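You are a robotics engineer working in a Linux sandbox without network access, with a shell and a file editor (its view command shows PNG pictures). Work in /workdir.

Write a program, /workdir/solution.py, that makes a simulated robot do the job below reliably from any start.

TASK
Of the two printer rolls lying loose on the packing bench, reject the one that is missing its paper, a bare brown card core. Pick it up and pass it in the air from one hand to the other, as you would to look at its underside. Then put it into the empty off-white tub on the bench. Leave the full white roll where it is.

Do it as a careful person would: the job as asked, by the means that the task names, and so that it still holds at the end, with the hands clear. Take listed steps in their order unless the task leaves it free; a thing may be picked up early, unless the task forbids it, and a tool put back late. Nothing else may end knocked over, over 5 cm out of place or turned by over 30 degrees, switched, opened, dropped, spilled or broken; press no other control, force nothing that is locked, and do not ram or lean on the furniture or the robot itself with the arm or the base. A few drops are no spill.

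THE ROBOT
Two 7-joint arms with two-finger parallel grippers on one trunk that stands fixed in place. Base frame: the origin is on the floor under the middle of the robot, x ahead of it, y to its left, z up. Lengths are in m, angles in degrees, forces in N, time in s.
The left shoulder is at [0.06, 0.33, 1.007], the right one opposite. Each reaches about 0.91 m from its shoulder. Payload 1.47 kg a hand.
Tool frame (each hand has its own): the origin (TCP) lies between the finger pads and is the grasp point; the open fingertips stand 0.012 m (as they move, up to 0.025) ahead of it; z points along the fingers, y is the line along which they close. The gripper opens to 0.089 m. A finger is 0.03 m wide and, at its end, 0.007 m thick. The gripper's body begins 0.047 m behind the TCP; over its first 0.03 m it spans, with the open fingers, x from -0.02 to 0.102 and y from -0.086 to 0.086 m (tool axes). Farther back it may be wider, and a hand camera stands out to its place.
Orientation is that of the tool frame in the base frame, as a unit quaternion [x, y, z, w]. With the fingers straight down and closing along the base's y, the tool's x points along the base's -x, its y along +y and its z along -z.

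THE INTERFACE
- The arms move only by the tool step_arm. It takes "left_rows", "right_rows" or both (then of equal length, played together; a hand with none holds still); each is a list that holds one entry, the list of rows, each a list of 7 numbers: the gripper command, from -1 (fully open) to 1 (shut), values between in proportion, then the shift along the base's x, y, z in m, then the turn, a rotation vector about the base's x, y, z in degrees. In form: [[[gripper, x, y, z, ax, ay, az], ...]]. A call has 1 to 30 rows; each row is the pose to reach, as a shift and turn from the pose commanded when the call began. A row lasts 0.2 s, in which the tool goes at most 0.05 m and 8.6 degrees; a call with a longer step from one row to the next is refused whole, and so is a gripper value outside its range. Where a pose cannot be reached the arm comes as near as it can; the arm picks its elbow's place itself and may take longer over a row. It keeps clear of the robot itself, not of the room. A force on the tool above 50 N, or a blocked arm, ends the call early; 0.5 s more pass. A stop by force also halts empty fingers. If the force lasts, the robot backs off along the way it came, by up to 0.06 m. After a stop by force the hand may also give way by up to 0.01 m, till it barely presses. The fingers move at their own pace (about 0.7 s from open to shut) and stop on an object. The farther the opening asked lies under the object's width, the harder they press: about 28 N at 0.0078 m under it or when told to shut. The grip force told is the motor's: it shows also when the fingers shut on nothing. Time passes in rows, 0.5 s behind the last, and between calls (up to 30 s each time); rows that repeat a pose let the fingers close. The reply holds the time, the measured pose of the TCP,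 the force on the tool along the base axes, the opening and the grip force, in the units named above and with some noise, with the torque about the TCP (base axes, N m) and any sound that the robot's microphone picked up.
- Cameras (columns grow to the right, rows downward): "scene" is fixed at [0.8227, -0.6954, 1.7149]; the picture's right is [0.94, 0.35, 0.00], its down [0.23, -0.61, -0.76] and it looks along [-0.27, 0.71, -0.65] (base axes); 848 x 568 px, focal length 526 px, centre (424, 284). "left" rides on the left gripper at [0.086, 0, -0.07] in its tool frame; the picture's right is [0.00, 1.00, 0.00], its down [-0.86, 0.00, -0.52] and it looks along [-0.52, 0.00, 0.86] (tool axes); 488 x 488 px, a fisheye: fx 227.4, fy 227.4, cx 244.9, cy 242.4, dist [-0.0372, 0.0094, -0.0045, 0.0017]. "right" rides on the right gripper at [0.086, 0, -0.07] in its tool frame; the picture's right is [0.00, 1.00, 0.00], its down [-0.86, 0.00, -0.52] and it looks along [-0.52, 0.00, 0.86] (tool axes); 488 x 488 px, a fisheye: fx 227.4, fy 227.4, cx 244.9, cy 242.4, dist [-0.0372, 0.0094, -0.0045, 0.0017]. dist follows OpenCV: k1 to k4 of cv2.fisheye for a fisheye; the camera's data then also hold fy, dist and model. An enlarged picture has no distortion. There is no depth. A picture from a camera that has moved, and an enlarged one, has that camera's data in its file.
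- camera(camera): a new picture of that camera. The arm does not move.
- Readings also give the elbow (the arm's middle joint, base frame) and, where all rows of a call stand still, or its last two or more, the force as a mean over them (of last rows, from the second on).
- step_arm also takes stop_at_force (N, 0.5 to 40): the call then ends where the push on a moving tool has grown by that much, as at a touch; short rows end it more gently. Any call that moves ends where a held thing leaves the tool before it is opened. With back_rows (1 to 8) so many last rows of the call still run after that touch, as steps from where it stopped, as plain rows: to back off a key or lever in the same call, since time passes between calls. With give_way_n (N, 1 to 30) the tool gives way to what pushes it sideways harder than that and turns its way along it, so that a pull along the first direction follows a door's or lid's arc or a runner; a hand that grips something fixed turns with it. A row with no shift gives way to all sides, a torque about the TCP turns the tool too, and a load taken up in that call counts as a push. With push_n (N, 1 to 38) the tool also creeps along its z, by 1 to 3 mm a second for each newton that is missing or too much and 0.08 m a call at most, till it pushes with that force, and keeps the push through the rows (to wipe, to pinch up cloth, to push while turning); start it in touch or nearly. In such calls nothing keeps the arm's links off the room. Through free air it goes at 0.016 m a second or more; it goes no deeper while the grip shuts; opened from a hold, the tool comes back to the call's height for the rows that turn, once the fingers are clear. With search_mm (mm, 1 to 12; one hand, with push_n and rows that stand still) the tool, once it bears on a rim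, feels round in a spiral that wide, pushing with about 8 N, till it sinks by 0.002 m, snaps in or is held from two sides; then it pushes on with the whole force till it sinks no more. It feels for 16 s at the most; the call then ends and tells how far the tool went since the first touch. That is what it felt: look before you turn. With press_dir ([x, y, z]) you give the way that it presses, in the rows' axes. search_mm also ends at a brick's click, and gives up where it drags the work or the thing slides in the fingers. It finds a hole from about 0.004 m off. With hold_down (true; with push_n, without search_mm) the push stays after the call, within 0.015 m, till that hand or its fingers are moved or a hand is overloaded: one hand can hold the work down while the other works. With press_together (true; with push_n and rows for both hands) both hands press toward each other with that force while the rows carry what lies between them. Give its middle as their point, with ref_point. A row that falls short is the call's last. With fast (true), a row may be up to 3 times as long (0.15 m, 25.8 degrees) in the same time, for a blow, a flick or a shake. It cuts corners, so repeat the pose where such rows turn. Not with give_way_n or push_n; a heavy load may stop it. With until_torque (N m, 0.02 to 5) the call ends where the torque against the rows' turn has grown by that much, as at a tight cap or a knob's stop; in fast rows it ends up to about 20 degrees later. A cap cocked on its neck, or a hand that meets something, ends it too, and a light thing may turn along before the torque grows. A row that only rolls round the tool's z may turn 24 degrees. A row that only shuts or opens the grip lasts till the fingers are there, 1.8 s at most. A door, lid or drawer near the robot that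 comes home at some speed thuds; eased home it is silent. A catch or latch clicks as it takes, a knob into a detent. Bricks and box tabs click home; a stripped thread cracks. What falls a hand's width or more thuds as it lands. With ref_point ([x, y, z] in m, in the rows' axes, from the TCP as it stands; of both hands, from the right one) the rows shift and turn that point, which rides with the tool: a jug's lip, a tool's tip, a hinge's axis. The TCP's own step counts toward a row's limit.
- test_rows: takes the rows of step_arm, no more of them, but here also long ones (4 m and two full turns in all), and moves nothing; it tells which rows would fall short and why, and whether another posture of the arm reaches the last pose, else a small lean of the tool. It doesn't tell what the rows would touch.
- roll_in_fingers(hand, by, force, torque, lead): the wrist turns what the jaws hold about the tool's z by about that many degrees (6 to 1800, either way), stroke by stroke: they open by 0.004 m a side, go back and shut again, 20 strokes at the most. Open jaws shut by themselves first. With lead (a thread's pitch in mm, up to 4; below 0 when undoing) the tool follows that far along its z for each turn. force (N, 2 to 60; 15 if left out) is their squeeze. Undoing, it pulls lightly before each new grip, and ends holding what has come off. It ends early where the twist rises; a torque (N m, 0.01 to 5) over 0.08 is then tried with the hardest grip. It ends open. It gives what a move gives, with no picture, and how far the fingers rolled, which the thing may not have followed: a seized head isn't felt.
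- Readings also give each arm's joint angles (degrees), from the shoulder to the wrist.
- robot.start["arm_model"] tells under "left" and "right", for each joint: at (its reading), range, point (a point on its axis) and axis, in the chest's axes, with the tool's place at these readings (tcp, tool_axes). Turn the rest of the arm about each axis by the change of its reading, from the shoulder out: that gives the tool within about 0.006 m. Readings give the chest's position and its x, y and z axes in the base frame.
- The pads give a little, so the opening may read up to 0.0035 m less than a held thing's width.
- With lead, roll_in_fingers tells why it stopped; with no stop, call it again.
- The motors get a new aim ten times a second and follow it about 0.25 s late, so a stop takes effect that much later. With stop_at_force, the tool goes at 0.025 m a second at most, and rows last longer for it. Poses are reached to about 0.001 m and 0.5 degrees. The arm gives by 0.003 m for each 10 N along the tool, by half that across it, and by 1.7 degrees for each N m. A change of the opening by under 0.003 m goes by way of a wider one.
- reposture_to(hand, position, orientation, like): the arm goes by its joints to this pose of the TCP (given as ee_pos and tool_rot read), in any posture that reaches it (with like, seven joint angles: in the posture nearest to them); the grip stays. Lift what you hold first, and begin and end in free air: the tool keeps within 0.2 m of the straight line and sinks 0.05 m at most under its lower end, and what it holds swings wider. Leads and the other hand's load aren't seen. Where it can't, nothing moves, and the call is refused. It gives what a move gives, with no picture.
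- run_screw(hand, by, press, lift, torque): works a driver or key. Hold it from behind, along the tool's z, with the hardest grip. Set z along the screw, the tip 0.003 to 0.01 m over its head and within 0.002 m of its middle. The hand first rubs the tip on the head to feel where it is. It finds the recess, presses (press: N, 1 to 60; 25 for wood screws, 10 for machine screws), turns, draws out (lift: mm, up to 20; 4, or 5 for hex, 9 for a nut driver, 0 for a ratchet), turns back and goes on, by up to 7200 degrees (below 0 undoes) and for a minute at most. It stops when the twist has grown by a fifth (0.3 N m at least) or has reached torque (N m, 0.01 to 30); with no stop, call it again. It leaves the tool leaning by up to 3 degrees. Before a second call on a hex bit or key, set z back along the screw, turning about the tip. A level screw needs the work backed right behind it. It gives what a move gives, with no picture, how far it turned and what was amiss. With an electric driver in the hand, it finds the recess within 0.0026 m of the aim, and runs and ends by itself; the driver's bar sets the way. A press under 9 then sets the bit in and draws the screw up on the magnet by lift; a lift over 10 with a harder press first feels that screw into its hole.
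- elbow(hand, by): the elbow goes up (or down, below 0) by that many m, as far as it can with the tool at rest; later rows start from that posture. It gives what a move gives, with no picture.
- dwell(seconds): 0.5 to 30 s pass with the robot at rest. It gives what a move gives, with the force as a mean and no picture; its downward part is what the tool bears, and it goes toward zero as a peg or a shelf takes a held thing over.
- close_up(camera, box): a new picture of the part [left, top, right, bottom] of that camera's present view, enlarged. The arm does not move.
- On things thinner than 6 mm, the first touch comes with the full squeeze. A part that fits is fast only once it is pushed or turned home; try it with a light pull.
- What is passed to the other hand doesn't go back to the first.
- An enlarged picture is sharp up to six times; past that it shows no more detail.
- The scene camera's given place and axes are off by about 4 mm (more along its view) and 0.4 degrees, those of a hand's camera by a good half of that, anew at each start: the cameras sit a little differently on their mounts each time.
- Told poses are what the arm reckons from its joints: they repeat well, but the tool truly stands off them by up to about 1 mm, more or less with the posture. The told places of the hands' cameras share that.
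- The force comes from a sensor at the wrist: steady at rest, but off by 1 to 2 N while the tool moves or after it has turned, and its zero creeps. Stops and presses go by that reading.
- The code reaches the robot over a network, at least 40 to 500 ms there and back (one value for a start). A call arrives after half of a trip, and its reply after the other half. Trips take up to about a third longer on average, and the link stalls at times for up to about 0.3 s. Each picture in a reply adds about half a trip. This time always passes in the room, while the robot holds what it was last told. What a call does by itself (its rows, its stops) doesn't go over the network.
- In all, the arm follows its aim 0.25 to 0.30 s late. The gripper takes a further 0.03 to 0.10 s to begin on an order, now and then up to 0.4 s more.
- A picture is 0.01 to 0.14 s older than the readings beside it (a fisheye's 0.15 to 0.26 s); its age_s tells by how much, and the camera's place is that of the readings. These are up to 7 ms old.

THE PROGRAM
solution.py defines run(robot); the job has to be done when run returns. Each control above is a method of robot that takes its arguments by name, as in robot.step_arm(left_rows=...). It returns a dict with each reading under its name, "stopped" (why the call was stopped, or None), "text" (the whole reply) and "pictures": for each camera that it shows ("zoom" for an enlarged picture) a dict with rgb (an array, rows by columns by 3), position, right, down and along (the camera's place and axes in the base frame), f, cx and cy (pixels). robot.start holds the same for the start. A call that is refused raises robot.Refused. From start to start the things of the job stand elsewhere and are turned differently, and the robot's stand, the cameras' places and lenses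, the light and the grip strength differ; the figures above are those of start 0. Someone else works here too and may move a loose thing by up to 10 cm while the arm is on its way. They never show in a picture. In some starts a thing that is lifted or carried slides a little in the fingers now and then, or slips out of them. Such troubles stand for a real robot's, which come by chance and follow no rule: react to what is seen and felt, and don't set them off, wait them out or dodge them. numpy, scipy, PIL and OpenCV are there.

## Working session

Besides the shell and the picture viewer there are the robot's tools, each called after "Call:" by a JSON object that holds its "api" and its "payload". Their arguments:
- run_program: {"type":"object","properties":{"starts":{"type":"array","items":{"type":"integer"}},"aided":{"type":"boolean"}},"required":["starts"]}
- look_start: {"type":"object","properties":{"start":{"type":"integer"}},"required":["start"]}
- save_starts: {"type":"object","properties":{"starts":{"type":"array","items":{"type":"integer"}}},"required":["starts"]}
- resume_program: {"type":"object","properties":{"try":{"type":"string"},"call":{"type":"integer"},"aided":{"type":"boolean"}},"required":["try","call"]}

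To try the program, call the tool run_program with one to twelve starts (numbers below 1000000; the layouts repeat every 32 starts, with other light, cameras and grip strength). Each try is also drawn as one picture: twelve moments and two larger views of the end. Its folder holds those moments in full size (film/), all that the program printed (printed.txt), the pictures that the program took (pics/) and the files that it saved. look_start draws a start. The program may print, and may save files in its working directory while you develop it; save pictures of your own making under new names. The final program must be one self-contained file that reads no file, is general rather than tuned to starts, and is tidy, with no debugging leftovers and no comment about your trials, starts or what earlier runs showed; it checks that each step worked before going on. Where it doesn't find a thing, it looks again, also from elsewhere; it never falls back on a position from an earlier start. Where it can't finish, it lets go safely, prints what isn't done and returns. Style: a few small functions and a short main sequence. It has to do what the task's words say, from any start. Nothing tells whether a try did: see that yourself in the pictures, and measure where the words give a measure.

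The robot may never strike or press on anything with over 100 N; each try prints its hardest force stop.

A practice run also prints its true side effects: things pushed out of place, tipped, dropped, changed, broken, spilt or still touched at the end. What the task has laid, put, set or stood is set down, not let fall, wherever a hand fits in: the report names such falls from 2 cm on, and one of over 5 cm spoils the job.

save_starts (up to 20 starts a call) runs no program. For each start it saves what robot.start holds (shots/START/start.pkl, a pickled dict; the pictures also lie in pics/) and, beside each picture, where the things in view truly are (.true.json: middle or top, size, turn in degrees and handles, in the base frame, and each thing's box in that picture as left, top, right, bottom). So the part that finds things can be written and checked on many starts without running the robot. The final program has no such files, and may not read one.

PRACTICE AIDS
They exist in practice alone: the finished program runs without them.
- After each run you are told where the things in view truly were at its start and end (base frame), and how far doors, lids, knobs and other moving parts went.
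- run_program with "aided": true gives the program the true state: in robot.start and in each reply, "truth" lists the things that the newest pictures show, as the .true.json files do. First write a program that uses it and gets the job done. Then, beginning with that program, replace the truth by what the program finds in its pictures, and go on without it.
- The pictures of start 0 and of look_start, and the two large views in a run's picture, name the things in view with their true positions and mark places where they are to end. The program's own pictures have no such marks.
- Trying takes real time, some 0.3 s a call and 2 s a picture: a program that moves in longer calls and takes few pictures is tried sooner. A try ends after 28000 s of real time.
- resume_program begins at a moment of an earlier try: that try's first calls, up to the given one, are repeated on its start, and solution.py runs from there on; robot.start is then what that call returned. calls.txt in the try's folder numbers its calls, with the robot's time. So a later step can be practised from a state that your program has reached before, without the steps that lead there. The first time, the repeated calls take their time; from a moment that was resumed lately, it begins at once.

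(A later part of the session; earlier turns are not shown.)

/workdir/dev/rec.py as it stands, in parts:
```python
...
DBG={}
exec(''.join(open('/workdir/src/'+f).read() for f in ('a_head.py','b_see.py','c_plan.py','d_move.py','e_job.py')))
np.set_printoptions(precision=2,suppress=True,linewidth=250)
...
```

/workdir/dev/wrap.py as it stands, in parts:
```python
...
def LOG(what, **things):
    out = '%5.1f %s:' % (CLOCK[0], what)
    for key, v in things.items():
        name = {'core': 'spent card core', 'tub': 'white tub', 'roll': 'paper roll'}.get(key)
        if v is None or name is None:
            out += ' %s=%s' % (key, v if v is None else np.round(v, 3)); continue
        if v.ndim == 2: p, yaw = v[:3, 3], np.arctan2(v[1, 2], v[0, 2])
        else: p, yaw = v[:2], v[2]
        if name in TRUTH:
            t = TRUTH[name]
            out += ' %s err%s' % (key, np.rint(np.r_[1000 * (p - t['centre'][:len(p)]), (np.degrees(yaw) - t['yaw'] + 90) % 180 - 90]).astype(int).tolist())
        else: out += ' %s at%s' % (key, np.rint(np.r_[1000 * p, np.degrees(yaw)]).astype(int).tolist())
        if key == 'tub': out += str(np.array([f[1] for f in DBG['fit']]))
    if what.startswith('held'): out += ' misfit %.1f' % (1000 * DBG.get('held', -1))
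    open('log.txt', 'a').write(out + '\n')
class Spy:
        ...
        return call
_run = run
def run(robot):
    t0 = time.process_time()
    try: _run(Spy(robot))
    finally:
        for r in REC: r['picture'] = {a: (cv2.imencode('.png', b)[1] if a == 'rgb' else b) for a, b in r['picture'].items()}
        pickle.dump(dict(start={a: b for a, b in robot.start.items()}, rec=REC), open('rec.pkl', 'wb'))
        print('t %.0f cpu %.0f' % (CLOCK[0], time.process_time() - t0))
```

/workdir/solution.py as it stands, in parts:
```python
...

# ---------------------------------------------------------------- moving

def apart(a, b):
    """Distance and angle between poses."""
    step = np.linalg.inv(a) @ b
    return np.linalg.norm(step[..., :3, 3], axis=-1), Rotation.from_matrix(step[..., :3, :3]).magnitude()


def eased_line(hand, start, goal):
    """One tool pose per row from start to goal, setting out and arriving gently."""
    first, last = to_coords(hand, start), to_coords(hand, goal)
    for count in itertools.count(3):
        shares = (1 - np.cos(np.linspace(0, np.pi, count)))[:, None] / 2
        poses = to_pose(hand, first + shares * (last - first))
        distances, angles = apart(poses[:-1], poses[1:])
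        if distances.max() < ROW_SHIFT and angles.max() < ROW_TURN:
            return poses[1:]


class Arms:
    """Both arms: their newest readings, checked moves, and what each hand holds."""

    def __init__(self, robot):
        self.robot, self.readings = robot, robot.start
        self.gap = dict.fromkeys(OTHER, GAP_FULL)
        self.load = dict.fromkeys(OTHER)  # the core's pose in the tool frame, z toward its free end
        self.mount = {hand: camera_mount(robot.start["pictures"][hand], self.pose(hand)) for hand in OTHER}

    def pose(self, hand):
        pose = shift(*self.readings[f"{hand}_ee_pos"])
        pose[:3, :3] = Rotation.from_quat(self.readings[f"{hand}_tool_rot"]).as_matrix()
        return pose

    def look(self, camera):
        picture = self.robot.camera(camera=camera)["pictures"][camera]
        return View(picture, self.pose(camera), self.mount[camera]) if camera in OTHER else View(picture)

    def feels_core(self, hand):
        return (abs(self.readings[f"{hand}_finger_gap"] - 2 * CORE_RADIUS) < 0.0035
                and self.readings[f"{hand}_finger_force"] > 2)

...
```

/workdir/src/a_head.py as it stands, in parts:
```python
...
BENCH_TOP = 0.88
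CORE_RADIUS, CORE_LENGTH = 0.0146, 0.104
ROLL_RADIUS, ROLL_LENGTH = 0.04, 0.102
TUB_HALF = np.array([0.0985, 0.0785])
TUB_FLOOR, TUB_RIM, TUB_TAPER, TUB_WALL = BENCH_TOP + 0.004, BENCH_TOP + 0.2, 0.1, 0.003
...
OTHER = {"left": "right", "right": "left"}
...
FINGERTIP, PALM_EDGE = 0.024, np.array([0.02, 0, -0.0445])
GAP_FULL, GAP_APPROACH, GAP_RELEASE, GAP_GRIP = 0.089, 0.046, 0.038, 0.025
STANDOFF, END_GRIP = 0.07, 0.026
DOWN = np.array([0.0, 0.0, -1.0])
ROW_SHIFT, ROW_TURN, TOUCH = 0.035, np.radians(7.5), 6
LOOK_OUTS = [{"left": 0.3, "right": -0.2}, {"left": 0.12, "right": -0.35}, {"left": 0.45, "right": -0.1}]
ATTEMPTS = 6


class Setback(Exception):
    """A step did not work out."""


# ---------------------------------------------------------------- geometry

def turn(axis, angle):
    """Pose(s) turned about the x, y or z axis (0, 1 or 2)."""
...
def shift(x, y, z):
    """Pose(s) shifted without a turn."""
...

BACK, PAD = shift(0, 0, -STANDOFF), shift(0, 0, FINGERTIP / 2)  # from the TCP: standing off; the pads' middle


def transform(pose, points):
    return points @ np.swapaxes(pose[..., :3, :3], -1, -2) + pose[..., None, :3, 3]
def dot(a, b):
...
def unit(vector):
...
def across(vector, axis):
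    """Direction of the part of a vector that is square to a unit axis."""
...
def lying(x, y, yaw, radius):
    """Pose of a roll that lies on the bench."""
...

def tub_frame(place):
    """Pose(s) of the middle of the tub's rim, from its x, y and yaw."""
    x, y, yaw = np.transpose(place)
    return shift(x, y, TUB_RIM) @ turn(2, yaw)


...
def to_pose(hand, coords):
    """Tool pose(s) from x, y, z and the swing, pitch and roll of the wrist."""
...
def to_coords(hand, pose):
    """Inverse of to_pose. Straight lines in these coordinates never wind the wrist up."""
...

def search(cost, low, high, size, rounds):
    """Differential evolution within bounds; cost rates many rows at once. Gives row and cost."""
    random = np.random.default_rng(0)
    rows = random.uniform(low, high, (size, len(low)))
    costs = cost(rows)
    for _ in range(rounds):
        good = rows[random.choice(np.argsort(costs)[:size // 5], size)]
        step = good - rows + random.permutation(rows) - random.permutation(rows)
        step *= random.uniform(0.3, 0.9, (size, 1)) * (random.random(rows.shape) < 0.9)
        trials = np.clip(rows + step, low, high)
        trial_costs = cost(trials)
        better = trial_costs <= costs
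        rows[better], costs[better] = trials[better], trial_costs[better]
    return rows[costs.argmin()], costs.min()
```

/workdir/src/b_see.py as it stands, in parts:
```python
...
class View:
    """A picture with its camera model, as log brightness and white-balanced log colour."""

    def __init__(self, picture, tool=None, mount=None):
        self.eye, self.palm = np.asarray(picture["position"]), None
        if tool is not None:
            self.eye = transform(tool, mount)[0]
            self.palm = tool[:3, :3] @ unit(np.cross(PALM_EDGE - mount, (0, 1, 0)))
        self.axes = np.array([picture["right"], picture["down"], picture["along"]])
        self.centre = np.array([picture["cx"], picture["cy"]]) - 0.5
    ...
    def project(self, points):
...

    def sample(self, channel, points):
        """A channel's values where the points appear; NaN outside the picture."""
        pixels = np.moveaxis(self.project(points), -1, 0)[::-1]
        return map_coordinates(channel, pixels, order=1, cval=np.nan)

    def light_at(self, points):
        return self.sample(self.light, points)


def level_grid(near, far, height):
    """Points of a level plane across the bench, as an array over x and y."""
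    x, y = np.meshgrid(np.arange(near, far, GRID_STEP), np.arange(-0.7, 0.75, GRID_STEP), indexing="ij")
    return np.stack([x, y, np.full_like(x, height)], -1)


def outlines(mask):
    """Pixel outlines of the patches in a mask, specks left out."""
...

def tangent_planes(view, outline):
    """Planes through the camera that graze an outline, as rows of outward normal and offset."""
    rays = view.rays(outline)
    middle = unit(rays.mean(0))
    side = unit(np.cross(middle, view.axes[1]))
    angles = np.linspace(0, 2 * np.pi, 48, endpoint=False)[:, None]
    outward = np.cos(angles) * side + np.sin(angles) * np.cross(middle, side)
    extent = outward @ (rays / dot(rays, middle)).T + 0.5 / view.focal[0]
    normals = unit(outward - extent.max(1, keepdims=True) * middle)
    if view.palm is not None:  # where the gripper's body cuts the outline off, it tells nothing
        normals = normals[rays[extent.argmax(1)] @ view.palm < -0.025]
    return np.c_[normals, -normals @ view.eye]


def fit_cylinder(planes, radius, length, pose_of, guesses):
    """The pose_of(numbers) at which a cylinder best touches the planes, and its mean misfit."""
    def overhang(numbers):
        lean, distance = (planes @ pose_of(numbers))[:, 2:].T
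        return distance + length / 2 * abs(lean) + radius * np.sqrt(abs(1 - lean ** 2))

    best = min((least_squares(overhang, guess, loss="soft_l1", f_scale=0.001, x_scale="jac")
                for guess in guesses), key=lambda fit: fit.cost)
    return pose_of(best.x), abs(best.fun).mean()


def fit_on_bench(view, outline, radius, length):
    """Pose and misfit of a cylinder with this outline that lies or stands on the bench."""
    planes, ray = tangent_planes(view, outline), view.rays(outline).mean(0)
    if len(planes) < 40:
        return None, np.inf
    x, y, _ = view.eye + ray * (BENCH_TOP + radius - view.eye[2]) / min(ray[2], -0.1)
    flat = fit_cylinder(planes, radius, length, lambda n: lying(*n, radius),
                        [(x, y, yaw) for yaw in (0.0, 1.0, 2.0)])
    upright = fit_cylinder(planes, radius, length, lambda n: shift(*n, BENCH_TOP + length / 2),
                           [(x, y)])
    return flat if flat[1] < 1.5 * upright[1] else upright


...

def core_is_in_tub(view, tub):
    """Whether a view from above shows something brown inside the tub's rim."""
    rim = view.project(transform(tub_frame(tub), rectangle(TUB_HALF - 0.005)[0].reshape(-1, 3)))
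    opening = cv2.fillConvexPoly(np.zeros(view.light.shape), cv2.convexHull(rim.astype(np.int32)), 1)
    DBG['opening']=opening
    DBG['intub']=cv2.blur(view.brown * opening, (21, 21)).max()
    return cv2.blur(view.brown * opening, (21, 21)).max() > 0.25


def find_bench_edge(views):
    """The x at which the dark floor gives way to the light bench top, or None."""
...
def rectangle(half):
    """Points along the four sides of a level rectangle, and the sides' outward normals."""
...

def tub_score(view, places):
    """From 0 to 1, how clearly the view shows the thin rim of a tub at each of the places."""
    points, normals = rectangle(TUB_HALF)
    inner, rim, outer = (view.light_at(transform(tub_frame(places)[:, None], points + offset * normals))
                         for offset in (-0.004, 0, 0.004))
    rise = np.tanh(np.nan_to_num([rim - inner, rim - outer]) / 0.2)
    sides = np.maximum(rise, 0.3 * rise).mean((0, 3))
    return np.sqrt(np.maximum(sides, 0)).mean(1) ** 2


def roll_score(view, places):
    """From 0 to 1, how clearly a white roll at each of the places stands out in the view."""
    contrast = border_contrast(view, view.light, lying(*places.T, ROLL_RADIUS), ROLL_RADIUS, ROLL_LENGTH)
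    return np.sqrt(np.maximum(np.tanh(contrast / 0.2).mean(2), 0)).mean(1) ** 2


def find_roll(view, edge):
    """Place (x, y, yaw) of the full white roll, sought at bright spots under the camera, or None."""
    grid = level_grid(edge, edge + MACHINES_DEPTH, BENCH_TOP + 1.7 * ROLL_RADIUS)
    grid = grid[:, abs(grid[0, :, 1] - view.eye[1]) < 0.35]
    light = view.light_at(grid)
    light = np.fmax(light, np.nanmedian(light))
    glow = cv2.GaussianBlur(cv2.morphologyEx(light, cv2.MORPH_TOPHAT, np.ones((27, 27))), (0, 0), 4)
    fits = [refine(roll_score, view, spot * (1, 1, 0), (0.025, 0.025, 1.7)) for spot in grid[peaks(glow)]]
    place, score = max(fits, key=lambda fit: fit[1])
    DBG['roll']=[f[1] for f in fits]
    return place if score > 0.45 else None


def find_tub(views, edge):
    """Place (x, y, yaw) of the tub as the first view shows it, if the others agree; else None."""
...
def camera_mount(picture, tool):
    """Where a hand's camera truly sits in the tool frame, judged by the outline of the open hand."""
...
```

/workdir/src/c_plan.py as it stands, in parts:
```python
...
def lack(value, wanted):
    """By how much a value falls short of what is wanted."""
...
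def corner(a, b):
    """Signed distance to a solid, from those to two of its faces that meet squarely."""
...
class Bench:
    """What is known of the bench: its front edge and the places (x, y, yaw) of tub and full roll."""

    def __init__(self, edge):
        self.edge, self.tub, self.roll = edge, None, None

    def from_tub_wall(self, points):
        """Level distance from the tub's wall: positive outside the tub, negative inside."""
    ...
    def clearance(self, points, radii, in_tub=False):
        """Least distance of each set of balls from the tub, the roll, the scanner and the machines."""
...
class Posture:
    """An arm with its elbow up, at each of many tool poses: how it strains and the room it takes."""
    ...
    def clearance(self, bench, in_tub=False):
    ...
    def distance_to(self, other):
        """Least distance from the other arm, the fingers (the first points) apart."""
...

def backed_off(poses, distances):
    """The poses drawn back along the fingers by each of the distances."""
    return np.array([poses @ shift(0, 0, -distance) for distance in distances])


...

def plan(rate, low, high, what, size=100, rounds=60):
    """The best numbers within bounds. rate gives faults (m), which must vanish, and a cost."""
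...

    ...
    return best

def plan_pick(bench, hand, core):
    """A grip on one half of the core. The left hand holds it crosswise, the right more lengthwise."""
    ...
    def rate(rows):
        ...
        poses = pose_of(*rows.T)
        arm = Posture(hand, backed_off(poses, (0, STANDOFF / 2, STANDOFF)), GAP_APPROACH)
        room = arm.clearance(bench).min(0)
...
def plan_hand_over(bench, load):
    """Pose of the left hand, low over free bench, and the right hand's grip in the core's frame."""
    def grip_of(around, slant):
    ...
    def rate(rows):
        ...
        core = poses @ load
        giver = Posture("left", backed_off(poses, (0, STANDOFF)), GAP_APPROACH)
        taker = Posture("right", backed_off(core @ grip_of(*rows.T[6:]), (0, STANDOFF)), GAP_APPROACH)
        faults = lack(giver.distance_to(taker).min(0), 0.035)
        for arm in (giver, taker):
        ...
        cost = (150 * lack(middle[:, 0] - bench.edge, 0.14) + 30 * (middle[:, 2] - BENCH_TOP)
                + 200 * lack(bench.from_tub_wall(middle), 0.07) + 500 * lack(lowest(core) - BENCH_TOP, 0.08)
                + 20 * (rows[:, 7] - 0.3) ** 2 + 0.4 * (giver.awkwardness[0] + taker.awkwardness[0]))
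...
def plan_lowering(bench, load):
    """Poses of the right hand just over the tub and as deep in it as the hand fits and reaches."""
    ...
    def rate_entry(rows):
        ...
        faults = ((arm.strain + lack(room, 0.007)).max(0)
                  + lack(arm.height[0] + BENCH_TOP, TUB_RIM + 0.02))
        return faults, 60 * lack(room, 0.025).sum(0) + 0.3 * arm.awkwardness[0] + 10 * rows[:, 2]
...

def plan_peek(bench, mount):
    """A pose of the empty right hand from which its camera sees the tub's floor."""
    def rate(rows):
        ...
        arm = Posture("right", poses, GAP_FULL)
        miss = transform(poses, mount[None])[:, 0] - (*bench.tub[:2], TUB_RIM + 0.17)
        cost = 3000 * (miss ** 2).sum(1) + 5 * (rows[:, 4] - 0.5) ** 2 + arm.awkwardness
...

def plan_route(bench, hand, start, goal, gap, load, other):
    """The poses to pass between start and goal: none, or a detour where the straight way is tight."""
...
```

```bash
cd /workdir && python3 - <<'E'
import re
def cut(s,a,b,new):
    i=s.index(a); j=s.index(b,i) if b else len(s); return s[:i]+new+s[j:]
s='\n\n\n'.join(open('src/'+f).read().strip('\n') for f in ('a_head.py','b_see.py','c_plan.py'))+'\n\n\n'
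s=re.sub(r'.*DBG\[.*\n','',s)
s=cut(s,'def tangent_planes','def fit_on_bench','''def tangent_planes(view, outline):
    """Planes that graze an outline, as rows of the outward normal and the camera's place."""
    rays = view.rays(outline)
    middle = unit(rays.mean(0))
    side = unit(np.cross(middle, view.axes[1]))
    angles = np.linspace(0, 2 * np.pi, 48, endpoint=False)[:, None]
    outward = np.cos(angles) * side + np.sin(angles) * np.cross(middle, side)
    extent = outward @ (rays / dot(rays, middle)).T + 0.5 / view.focal[0]
    normals = unit(outward - extent.max(1, keepdims=True) * middle)
    if view.palm is not None:  # where the gripper's body cuts the outline off, it tells nothing
        normals = normals[rays[extent.argmax(1)] @ view.palm < -0.025]
    return np.c_[normals, np.broadcast_to(view.eye, normals.shape)]


def fit_core(planes, pose_of, guess, pull=0):
    """The pose_of(numbers) at which the core best touches the planes, and its mean misfit."""
    def overhang(numbers, bore_weight):
        middle, axis = pose_of(numbers)[:3, 3], pose_of(numbers)[:3, 2]
        lean, sight = planes[:, :3] @ axis, middle - planes[:, 3:]
        over = dot(planes[:, :3], sight)[:, 0] + core_extent(lean)
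        dark_bore = (np.sign(lean) * (sight @ axis) < -CORE_LENGTH / 2) & (abs(lean) > 0.08)
        return np.where(dark_bore & (over > 0), bore_weight * over, over)

    best = least_squares(lambda numbers: np.r_[overhang(numbers, 0.1), (numbers - guess) * pull],
                         guess, loss="soft_l1", f_scale=0.001, x_scale="jac").x
    return pose_of(best), abs(overhang(best, 1)).mean()


''')
s=cut(s,'def fit_on_bench','def core_is_in_tub','''def fits_on_bench(view, outline):
    """Poses and misfits of a core with this outline that lies or stands on the bench."""
    planes, ray = tangent_planes(view, outline), view.rays(outline).mean(0)
    if len(planes) < 40 or cv2.contourArea(outline) < 0.7 * cv2.contourArea(cv2.convexHull(outline)):
        return []
    x, y, _ = view.eye + ray * (BENCH_TOP + CORE_RADIUS - view.eye[2]) / min(ray[2], -0.1)
    upright, misfit = fit_core(planes, lambda n: shift(*n, BENCH_TOP + CORE_LENGTH / 2), (x, y))
    flat = [fit_core(planes, lambda n: lying(*n, CORE_RADIUS), (x, y, yaw)) for yaw in (0, 1, 2)]
    return [(upright, 1.5 * misfit), *flat]


def find_core(view, edge):
    """Pose of the brown patch that has the core's size and is on the bench, or None."""
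    fits = [(pose, misfit) for outline in outlines(view.brown)
            for pose, misfit in fits_on_bench(view, outline)
            if misfit < 0.003 and 0 < pose[0, 3] - edge < 0.45 and abs(pose[1, 3]) < 0.7]
    return min(fits, key=lambda fit: fit[1])[0] if fits else None


def find_held_core(views, tool, load):
    """The core's pose in the tool frame, where it may have slid from `load`; None if unseen."""
    planes = np.empty((0, 6))
    spine = transform(tool @ load, np.linspace(*CORE_ENDS, 25))
    for view in views:
        pixels = view.project(spine).tolist()
        parts = [outline for outline in outlines(view.brown)
                 if any(cv2.pointPolygonTest(outline, pixel, True) > -8 for pixel in pixels)]
        if parts:
            planes = np.r_[planes, tangent_planes(view, np.concatenate(parts))]
    if len(planes) < 20:
        return None
    pose, misfit = fit_core(planes, lambda n: tool @ shift(n[0], 0, n[1]) @ turn(1, n[2]) @ load,
                            np.zeros(3), pull=(0.3, 0.3, 0.02))
    return np.linalg.inv(tool) @ pose if misfit < 0.006 else None


''')
s=cut(s,'def roll_score','def find_roll','''def roll_score(view, places):
    """From 0 to 1, how clearly both ends and sides of a white roll show at each of the places."""
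    poses = lying(*places.T, ROLL_RADIUS)
    middle, axis = poses[:, None, :3, 3], poses[:, None, :3, 2]
    front = across(view.eye - middle, axis)
    points, normals = (part.reshape(-1, 3, 1) for part in np.broadcast_arrays(*rectangle((1, 1))))
    angle = points[:, 1] * np.arccos(ROLL_RADIUS / dot(view.eye - middle, front))
    radial = np.cos(angle) * front + np.sin(angle) * np.cross(axis, front)
    border = middle + ROLL_RADIUS * radial + points[:, 0] * axis * ROLL_LENGTH / 2
    outward = 0.005 * (normals[:, 0] * axis + abs(normals[:, 1]) * radial)
    rise = np.nan_to_num(view.light_at(border - outward) - view.light_at(border + outward))
    return all_round(np.tanh(rise / 0.2).reshape(len(places), 4, -1).mean(2))


''')
s=s.replace('''    sides = np.maximum(rise, 0.3 * rise).mean((0, 3))
    return np.sqrt(np.maximum(sides, 0)).mean(1) ** 2
''','''    return all_round(np.maximum(rise, 0.3 * rise).mean((0, 3)))
''').replace('def tub_score','''def all_round(sides):
    """One score from those of four sides; it is high only if every side shows."""
    return np.sqrt(np.maximum(sides, 0)).mean(-1) ** 2


def tub_score''')
s=cut(s,'    def sample(self','def level_grid','''    def light_at(self, points):
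        """Log brightness where the points appear; NaN outside the picture."""
        pixels = np.moveaxis(self.project(points), -1, 0)[::-1]
        return map_coordinates(self.light, pixels, order=1, cval=np.nan)


''')
s=re.sub(r'.*self\.warmth.*\n','',s)
s=s.replace('as log brightness and white-balanced log colour','as log brightness and a mask of what is card brown')
s=s.replace('''BACK, PAD = shift(0, 0, -STANDOFF), shift(0, 0, FINGERTIP / 2)  # from the TCP: standing off; the pads' middle


''','')
s=s.replace('''def tub_frame(''','''def core_extent(lean):
    """How far the core reaches from its middle in a direction at this cosine to its axis."""
    return CORE_LENGTH / 2 * abs(lean) + CORE_RADIUS * np.sqrt(abs(1 - lean ** 2))


def lowest(core):
    return core[..., 2, 3] - core_extent(core[..., 2, 2])


def same_way(core, like):
    """The core's pose with its axes pointing the way of another pose of it."""
    axis = core[:3, 2] * np.copysign(1, core[:3, 2] @ like[:3, 2])
    side = across(like[:3, 0], axis)
    return np.r_[np.c_[side, np.cross(axis, side), axis, core[:3, 3]], core[3:]]


def drift(core, before):
    """How far the core's ends are from where they were."""
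    steps = transform(same_way(core, before), CORE_ENDS) - transform(before, CORE_ENDS)
    return np.linalg.norm(steps, axis=1).max()


def apart(a, b):
    """Distance and angle between poses."""
    step = np.linalg.inv(a) @ b
    angle = Rotation.from_matrix(step[..., :3, :3]).magnitude()
    return np.linalg.norm(step[..., :3, 3], axis=-1), angle


def standing_off(pose, share=1):
    """Tool pose(s) drawn back along the fingers."""
    return pose @ shift(0, 0, -STANDOFF * share)


def tub_frame(''')
s=cut(s,'def backed_off','def plan(','''def approach(hand, poses):
    """The arm's postures at the grip poses, half way to them and standing off."""
    return Posture(hand, np.array([standing_off(poses, share) for share in (0, 0.5, 1)]), GAP_APPROACH)


''')
s=s.replace('Posture(hand, backed_off(poses, (0, STANDOFF / 2, STANDOFF)), GAP_APPROACH)','approach(hand, poses)')
s=cut(s,'        giver = Posture(','        faults = lack(giver','''        giver, taker = approach("left", poses), approach("right", core @ grip_of(*rows.T[6:]))
''')
s=s.replace('200 * lack(bench.from_tub_wall(middle), 0.07)','1200 * lack(bench.from_tub_wall(middle), 0.15) ** 2')
s=s.replace('''def search(''','''def arc(hand, start, goal, bulge, shares):
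    """Tool poses at these shares of the way from start to goal, bowed out by the bulge(s)."""
    first, last = to_coords(hand, start), to_coords(hand, goal)
    return to_pose(hand, [first + share * (last - first + 4 * (1 - share) * bulge) for share in shares])


def search(''')
s=s.replace('ROLL_RADIUS, ROLL_LENGTH = 0.04','CORE_ENDS = np.array([[0, 0, -CORE_LENGTH / 2], [0, 0, CORE_LENGTH / 2]])\nROLL_RADIUS, ROLL_LENGTH = 0.04')
s=cut(s,'GAP_FULL, GAP_APPROACH','class Setback','''DOWN = np.array([0.0, 0.0, -1.0])

# How the job is done.
GAP_FULL, GAP_APPROACH, GAP_RELEASE = 0.089, 0.046, 0.038
GAP_GRIP = 2 * CORE_RADIUS - 0.0042  # a light squeeze, since card crushes
STANDOFF, END_GRIP = 0.07, 0.026
ROW_SHIFT, ROW_TURN, TOUCH_FORCE = 0.035, np.radians(7.5), 6
LOOK_OUTS = [{"right": -0.2, "left": 0.3}, {"right": -0.35, "left": 0.12}, {"left": 0.45, "right": 0.0}]
ATTEMPTS = 7


''')
s=s.replace('''    def __init__(self, edge):
        self.edge, self.tub, self.roll = edge, None, None
''','''    def __init__(self):
        self.edge = self.tub = self.roll = None
''')
s=s.replace('TUB_RIM + 0.02))','TUB_RIM + 0.025))')
s=s.replace("miss = transform(poses, mount[None])[:, 0] - (*bench.tub[:2], TUB_RIM + 0.17)","miss = transform(poses, mount[None])[:, 0] - (bench.tub[0] + offset, bench.tub[1], TUB_RIM + 0.17)").replace('def plan_peek(bench, mount):','def plan_peek(bench, mount, offset):').replace("A pose of the empty right hand from which its camera sees the tub's floor.","A pose of the empty right hand with its camera over the tub, `offset` beyond its middle.")
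s=cut(s,'def plan_route',None,'''def plan_set_down(bench, hand, load):
    """A pose in which the held core rests on a free part of the bench."""
    def pose_of(rows):
        poses = to_pose(hand, np.insert(rows, 2, 0, -1))
        return shift(0, 0, BENCH_TOP - lowest(poses @ load)) @ poses

    def rate(rows):
        arm, middle = approach(hand, pose_of(rows)), (pose_of(rows) @ load)[:, :3, 3]
        faults = ((arm.strain + lack(arm.clearance(bench), 0.02) + lack(arm.height, 0.002)).max(0)
                  + lack(bench.clearance(middle[:, None], 0), 0.07) + lack(middle[:, 0] - bench.edge, 0.08))
        return faults, arm.awkwardness[0]

    return pose_of(plan(rate, (bench.edge, -0.4, -0.7, -0.3, -2), (bench.edge + 0.2, 0.4, 0.7, 1.2, 2),
                        "place on the bench"))


def plan_route(bench, hand, start, goal, gap, load, other):
    """The bulge that keeps the way to the goal clear of things and gives the tub a wide berth."""
    leeway = np.array([0.15, 0.15, 0.2, 0.7, 0.7, 0.7])

    def rate(bulges):
        arm = Posture(hand, arc(hand, start, goal, bulges, np.linspace(0, 1, 19)), gap, load)
        room = np.min([arm.clearance(bench), arm.height, arm.distance_to(other) - 0.015], 0)
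        berth = corner(bench.from_tub_wall(arm.points) - 0.1, arm.points[..., 2] - TUB_RIM) - arm.radii
        wanted = min(room[[0, -1]].min(), 0.03)  # the way need not be easier than its two ends
        faults = lack(arm.strain[[0, -1]].max(), arm.strain) / 2 + lack(room, min(wanted, 0.008))
        tightness = (600 * lack(room, wanted) + 100 * lack(berth.min(-1), 0.01)).sum(0)
        return faults.max(0), tightness * apart(start, goal)[0] + 10 * ((bulges / leeway) ** 2).sum(1)

    faults, cost = rate(np.zeros((1, 6)))
    if faults[0] < 0.001 and cost[0] < 2:
        return 0
    return plan(rate, -leeway, leeway, f"route for the {hand} hand", 30, 25)


''')
s+='''# ---------------------------------------------------------------- moving

def eased_path(hand, start, goal, bulge):
    """One tool pose per row from start to goal, setting out and arriving gently."""
    for count in itertools.count(3):
        poses = arc(hand, start, goal, bulge, (1 - np.cos(np.linspace(0, np.pi, count))) / 2)
        distances, angles = apart(poses[:-1], poses[1:])
        if distances.max() < ROW_SHIFT and angles.max() < ROW_TURN:
            return poses[1:]


class Arms:
    """Both arms with their newest readings. Only the carrier hand may take the core from the bench."""

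    def __init__(self, robot):
        self.robot, self.readings = robot, robot.start
        self.gap = dict.fromkeys(OTHER, GAP_FULL)
        self.mount = {hand: camera_mount(robot.start["pictures"][hand], self.pose(hand)) for hand in OTHER}
        self.carrier, self.load = "left", None

    def pose(self, hand):
        pose = shift(*self.readings[f"{hand}_ee_pos"])
        pose[:3, :3] = Rotation.from_quat(self.readings[f"{hand}_tool_rot"]).as_matrix()
        return pose

    def load_of(self, hand):
        return self.load if hand == self.carrier else None

    def note_load(self, load):
        """Keeps the core's pose in the carrier's tool frame, with z toward its free end."""
        outward = load[:3, 2] @ (load[:3, 3] - (0, 0, FINGERTIP / 2))
        self.load = load if outward > 0 else load @ turn(0, np.pi)

    def look(self, camera):
        picture = self.robot.camera(camera=camera)["pictures"][camera]
        return View(picture, self.pose(camera), self.mount[camera]) if camera in OTHER else View(picture)

    def feels_core(self, hand):
        return (abs(self.readings[f"{hand}_finger_gap"] - 2 * CORE_RADIUS) < 0.0035
                and self.readings[f"{hand}_finger_force"] > 2)

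    def play(self, hand, poses, **options):
        now = self.pose(hand)
        grip = np.full(len(poses), 1 - 2 * self.gap[hand] / GAP_FULL)
        turns = Rotation.from_matrix(poses[:, :3, :3] @ now[:3, :3].T).as_rotvec(degrees=True)
        rows = np.c_[grip, poses[:, :3, 3] - now[:3, 3], turns].tolist()
        self.readings = self.robot.step_arm(**{f"{hand}_rows": [rows]}, **options)
        if self.load is not None and not self.feels_core(self.carrier):
            self.load = None
            raise Setback(f"the core has slipped out of the {self.carrier} hand")

    def set_gap(self, hand, gap):
        if gap != self.gap[hand]:
            self.gap[hand] = gap
            self.play(hand, np.array([self.pose(hand)] * 3))

    def grip(self, hand, core):
        self.set_gap(hand, GAP_GRIP)
        if not self.feels_core(hand):
            self.set_gap(hand, GAP_APPROACH)
            raise Setback(f"the {hand} hand did not get hold of the core")
        self.carrier = hand
        self.note_load(np.linalg.inv(self.pose(hand)) @ core)

    def let_go(self):
        self.load = None
        self.set_gap(self.carrier, GAP_RELEASE)

    def move(self, hand, goal, bulge=0, within=0.005, **options):
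        poses = eased_path(hand, self.pose(hand), goal, bulge)
        for part in np.array_split(poses, (len(poses) + 29) // 30):
            self.play(hand, part, **options)
            if self.readings["stopped"]:
                break
        distance, angle = apart(self.pose(hand), goal)
        if distance > within or angle > 10 * within:
            raise Setback(f"the {hand} hand stopped short ({self.readings['stopped'] or 'out of reach'})")

    def feel_toward(self, hand, goal, within=0.005):
        self.move(hand, goal, within=within, stop_at_force=TOUCH_FORCE)

    def travel(self, bench, hand, goal):
        other = Posture(OTHER[hand], self.pose(OTHER[hand]), self.gap[OTHER[hand]], self.load_of(OTHER[hand]))
        if not np.allclose(self.pose(hand), goal, atol=0.003):
            self.move(hand, goal, plan_route(bench, hand, self.pose(hand), goal,
                                             self.gap[hand], self.load_of(hand), other))


# ---------------------------------------------------------------- the job

def first_found(results):
    return next((result for result in results if result is not None), None)


def find_bench(arms):
    """The bench's front edge, from the first pictures or else with the hand cameras turned to it."""
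    edge = find_bench_edge([View(picture) for picture in arms.robot.start["pictures"].values()])
    if edge is None:
        for hand in OTHER:
            arms.move(hand, to_pose(hand, (*arms.pose(hand)[:3, 3], 0, 0.4, 0)))
        edge = find_bench_edge([arms.look(camera) for camera in ("left", "right", "scene")])
    if edge is None:
        raise Setback("the bench is not to be seen")
    return edge


def withdraw(arms, bench, look_outs):
    """Takes open hands to their look-outs (a y for each), high up in front of the bench."""
    for hand, y in look_outs.items():
        arms.travel(bench, hand, to_pose(hand, (bench.edge - 0.1, y, TUB_RIM + 0.14, 0, 0.8, 0)))
        arms.set_gap(hand, GAP_FULL)


def survey(arms, bench):
    """Finds the tub, the full roll and the core, from other look-outs if need be. Gives the core."""
    bench.edge = bench.edge or find_bench(arms)
    for look_outs in LOOK_OUTS:
        withdraw(arms, bench, look_outs)
        left, right, scene = (arms.look(camera) for camera in ("left", "right", "scene"))
        bench.tub = first_found([find_tub([right, scene], bench.edge), bench.tub])
        bench.roll = first_found([find_roll(left, bench.edge), bench.roll])
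        core = first_found(find_core(view, bench.edge) for view in (left, right, scene))
        things = {"tub": bench.tub, "full roll": bench.roll, "core": core}
        missing = [name for name, thing in things.items() if thing is None]
        if not missing:
            return core
    raise Setback(f"not to be seen on the bench: {', '.join(missing)}")


def core_has_slid(arms, views, tolerance):
    """Whether the core is seen to sit differently in the hand; if so, its new pose is kept."""
    load = find_held_core(views, arms.pose(arms.carrier), arms.load)
    slid = load is not None and drift(load, arms.load) > tolerance
    if slid:
        arms.note_load(load)
    return slid


def tub_has_moved(bench, tub, tolerance):
    """Whether the tub is seen at another place than before; if so, that place is kept."""
    x, y, yaw = (0, 0, 0) if tub is None else tub - bench.tub
    moved = np.hypot(x, y) + TUB_HALF[1] * abs(np.sin(yaw)) > tolerance
    if moved:
        bench.tub = tub
    return moved


def pick_up(arms, bench, core):
    """Goes over the core, follows it if it has been moved, grips it and lifts it."""
    hand = arms.carrier
    arms.set_gap(hand, GAP_APPROACH)
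    for _ in range(3):
        expected, grip = core, plan_pick(bench, hand, core)
        arms.travel(bench, hand, standing_off(grip))
        core = find_core(arms.look(hand), bench.edge)
        if core is None:
            raise Setback("the core is no longer where it was seen")
        if drift(core, expected) < 0.006:
            break
    else:
        raise Setback("the core does not stay in one place")
    core = same_way(core, expected)
    grip = core @ np.linalg.inv(expected) @ grip
    try:
        arms.feel_toward(hand, grip)
        arms.grip(hand, core)
    finally:
        arms.move(hand, standing_off(grip))


def hand_over(arms, bench):
    """Passes the core in the air from the left hand to the right one, which takes it by its end."""
    tub_has_moved(bench, find_tub([arms.look("scene")], bench.edge), 0.02)
    core_has_slid(arms, [arms.look("left")], 0.015)
    arms.set_gap("right", GAP_APPROACH)
    for _ in range(3):
        offer, grip = plan_hand_over(bench, arms.load)
        waiting = arms.pose("right")
        arms.travel(bench, "left", offer)
        core = arms.pose("left") @ arms.load
        arms.travel(bench, "right", standing_off(core @ grip))
        moved = tub_has_moved(bench, find_tub([arms.look("scene")], bench.edge), 0.02)
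        slid = core_has_slid(arms, [arms.look("left"), arms.look("right")], 0.006)
        if not (moved or slid):
            break
        arms.travel(bench, "right", waiting)
    else:
        raise Setback("the core does not stay in one place")
    try:
        arms.feel_toward("right", core @ grip)
        arms.grip("right", core)
        arms.set_gap("left", GAP_APPROACH)
    finally:
        free = OTHER[arms.carrier]
        arms.move(free, standing_off(offer if free == "left" else core @ grip))
        withdraw(arms, bench, {free: LOOK_OUTS[0][free]})


def put_in_tub(arms, bench):
    """Lowers the core till it stands on the tub's floor or the hand can go no deeper, and lets go."""
    tub_has_moved(bench, find_tub([arms.look("scene")], bench.edge), 0.02)
    for _ in range(4):
        entry, release = plan_lowering(bench, arms.load)
        arms.travel(bench, "right", entry)
        view = arms.look("right")
        tub = find_tub([view, arms.look("scene")], bench.edge)
        if tub is None:
            raise Setback("the tub is not to be seen under the hand")
        moved, slid = tub_has_moved(bench, tub, 0.004), core_has_slid(arms, [view], 0.012)
        if not (moved or slid):
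            break
    else:
        raise Setback("the tub does not stay in one place")
    set_down(arms, entry, release)
    if not see_core_in_tub(arms, bench):
        raise Setback("the core is not to be seen in the tub")


def set_down(arms, above, release):
    try:
        arms.feel_toward(arms.carrier, release, within=0.025)
        arms.let_go()
    finally:
        arms.move(arms.carrier, above)


def see_core_in_tub(arms, bench):
    for offset in (-0.03, 0.03):
        arms.travel(bench, "right", plan_peek(bench, arms.mount["right"], offset))
        arms.set_gap("right", GAP_FULL)
        if core_is_in_tub(arms.look("right"), bench.tub):
            return True
    return False


def reject_core(arms, bench):
    """Does those steps of the job that are still open."""
    if arms.load is None and not (arms.carrier == "right" and see_core_in_tub(arms, bench)):
        pick_up(arms, bench, survey(arms, bench))
    if arms.carrier == "left":
        hand_over(arms, bench)
    if arms.load is not None:
        put_in_tub(arms, bench)


def finish(arms, bench):
    """Sets a core that is still held down on the bench, and takes the hands clear."""
    if arms.load is not None:
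        release = plan_set_down(bench, arms.carrier, arms.load)
        arms.travel(bench, arms.carrier, standing_off(release))
        set_down(arms, standing_off(release), release)
    if bench.edge is not None:
        withdraw(arms, bench, LOOK_OUTS[0])


def succeeds(step, arms, bench):
    """Tries a step, and tries it again from wherever a setback has left things."""
    for _ in range(ATTEMPTS):
        try:
            step(arms, bench)
            return True
        except (Setback, arms.robot.Refused) as trouble:
            print(f"Setback: {trouble}.")
    return False


def run(robot):
    arms, bench = Arms(robot), Bench()
    if succeeds(reject_core, arms, bench):
        print("Done: the core was passed from hand to hand and is in the tub.")
    elif arms.carrier == "left":
        print("Not done: the core was neither passed to the other hand nor put into the tub.")
    else:
        print("Not done: the core was passed to the other hand but is not seen in the tub.")
    if not succeeds(finish, arms, bench):
        print("Not done: the hands are not clear.")
'''
open('src/main.py','w').write(s)
E
mkdir -p src/old && mv src/[a-e]_*.py src/old/
sed -i "s#^exec(''.join(open('/workdir/src/'.*#exec(open('/workdir/src/main.py').read())#" dev/rec.py
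python3 - <<'E'
p='/workdir/dev/wrap.py'; s=open(p).read()
s=s.replace("        if key == 'tub': out += str(np.array([f[1] for f in DBG['fit']]))\n","").replace("    if what.startswith('held'): out += ' misfit %.1f' % (1000 * DBG.get('held', -1))\n","")
s=s.replace('_run = run','''def hook(name, after):
    f = globals()[name]
    def g(*a, **k):
        r = f(*a, **k); after(r, *a); return r
    globals()[name] = g
SC = []
hook('refine', lambda r, *a: SC.append(r[1]))
hook('fit_core', lambda r, *a: DBG.update(misfit=r[1]))
def _tub(r, views, edge):
    sc = np.reshape(SC[-5 * len(views):], (5, -1)); o = np.argsort(-sc.mean(1)); LOG('tub%d' % len(views), tub=r, s=np.r_[sc[o[0]], sc[o[1]].mean()])
hook('find_tub', _tub)
hook('find_roll', lambda r, *a: LOG('roll', roll=r, s=max(SC[-5:])))
hook('find_core', lambda r, *a: LOG('core', core=r))
def _held(r, views, tool, load):
    REC[-1]['check'] = ('?', len(views), tool, load)
    LOG('held%d' % len(views), core=None if r is None else tool @ r, slid=None if r is None else drift(r, load), misfit=DBG['misfit'])
hook('find_held_core', _held)
hook('plan_lowering', lambda r, bench, load: LOG('lower', gap=lowest(r[1] @ load) - TUB_FLOOR))
hook('core_is_in_tub', lambda r, *a: LOG('peek', ok=int(r)))
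_run = run''')
s=s.replace("        for r in REC: r['picture']","        for r in REC: r['picture']")
open(p,'w').write(s)
E
cat > dev/build.sh <<'E'
cd /workdir; cat src/main.py dev/wrap.py $@ > solution.py; python3 -c "import solution"
E
bash dev/build.sh; wc src/main.py; python3 -m pyflakes src/main.py 2>&1 | head
```

```text
  920  5261 42406 src/main.py
python3.13: No module named pyflakes
```

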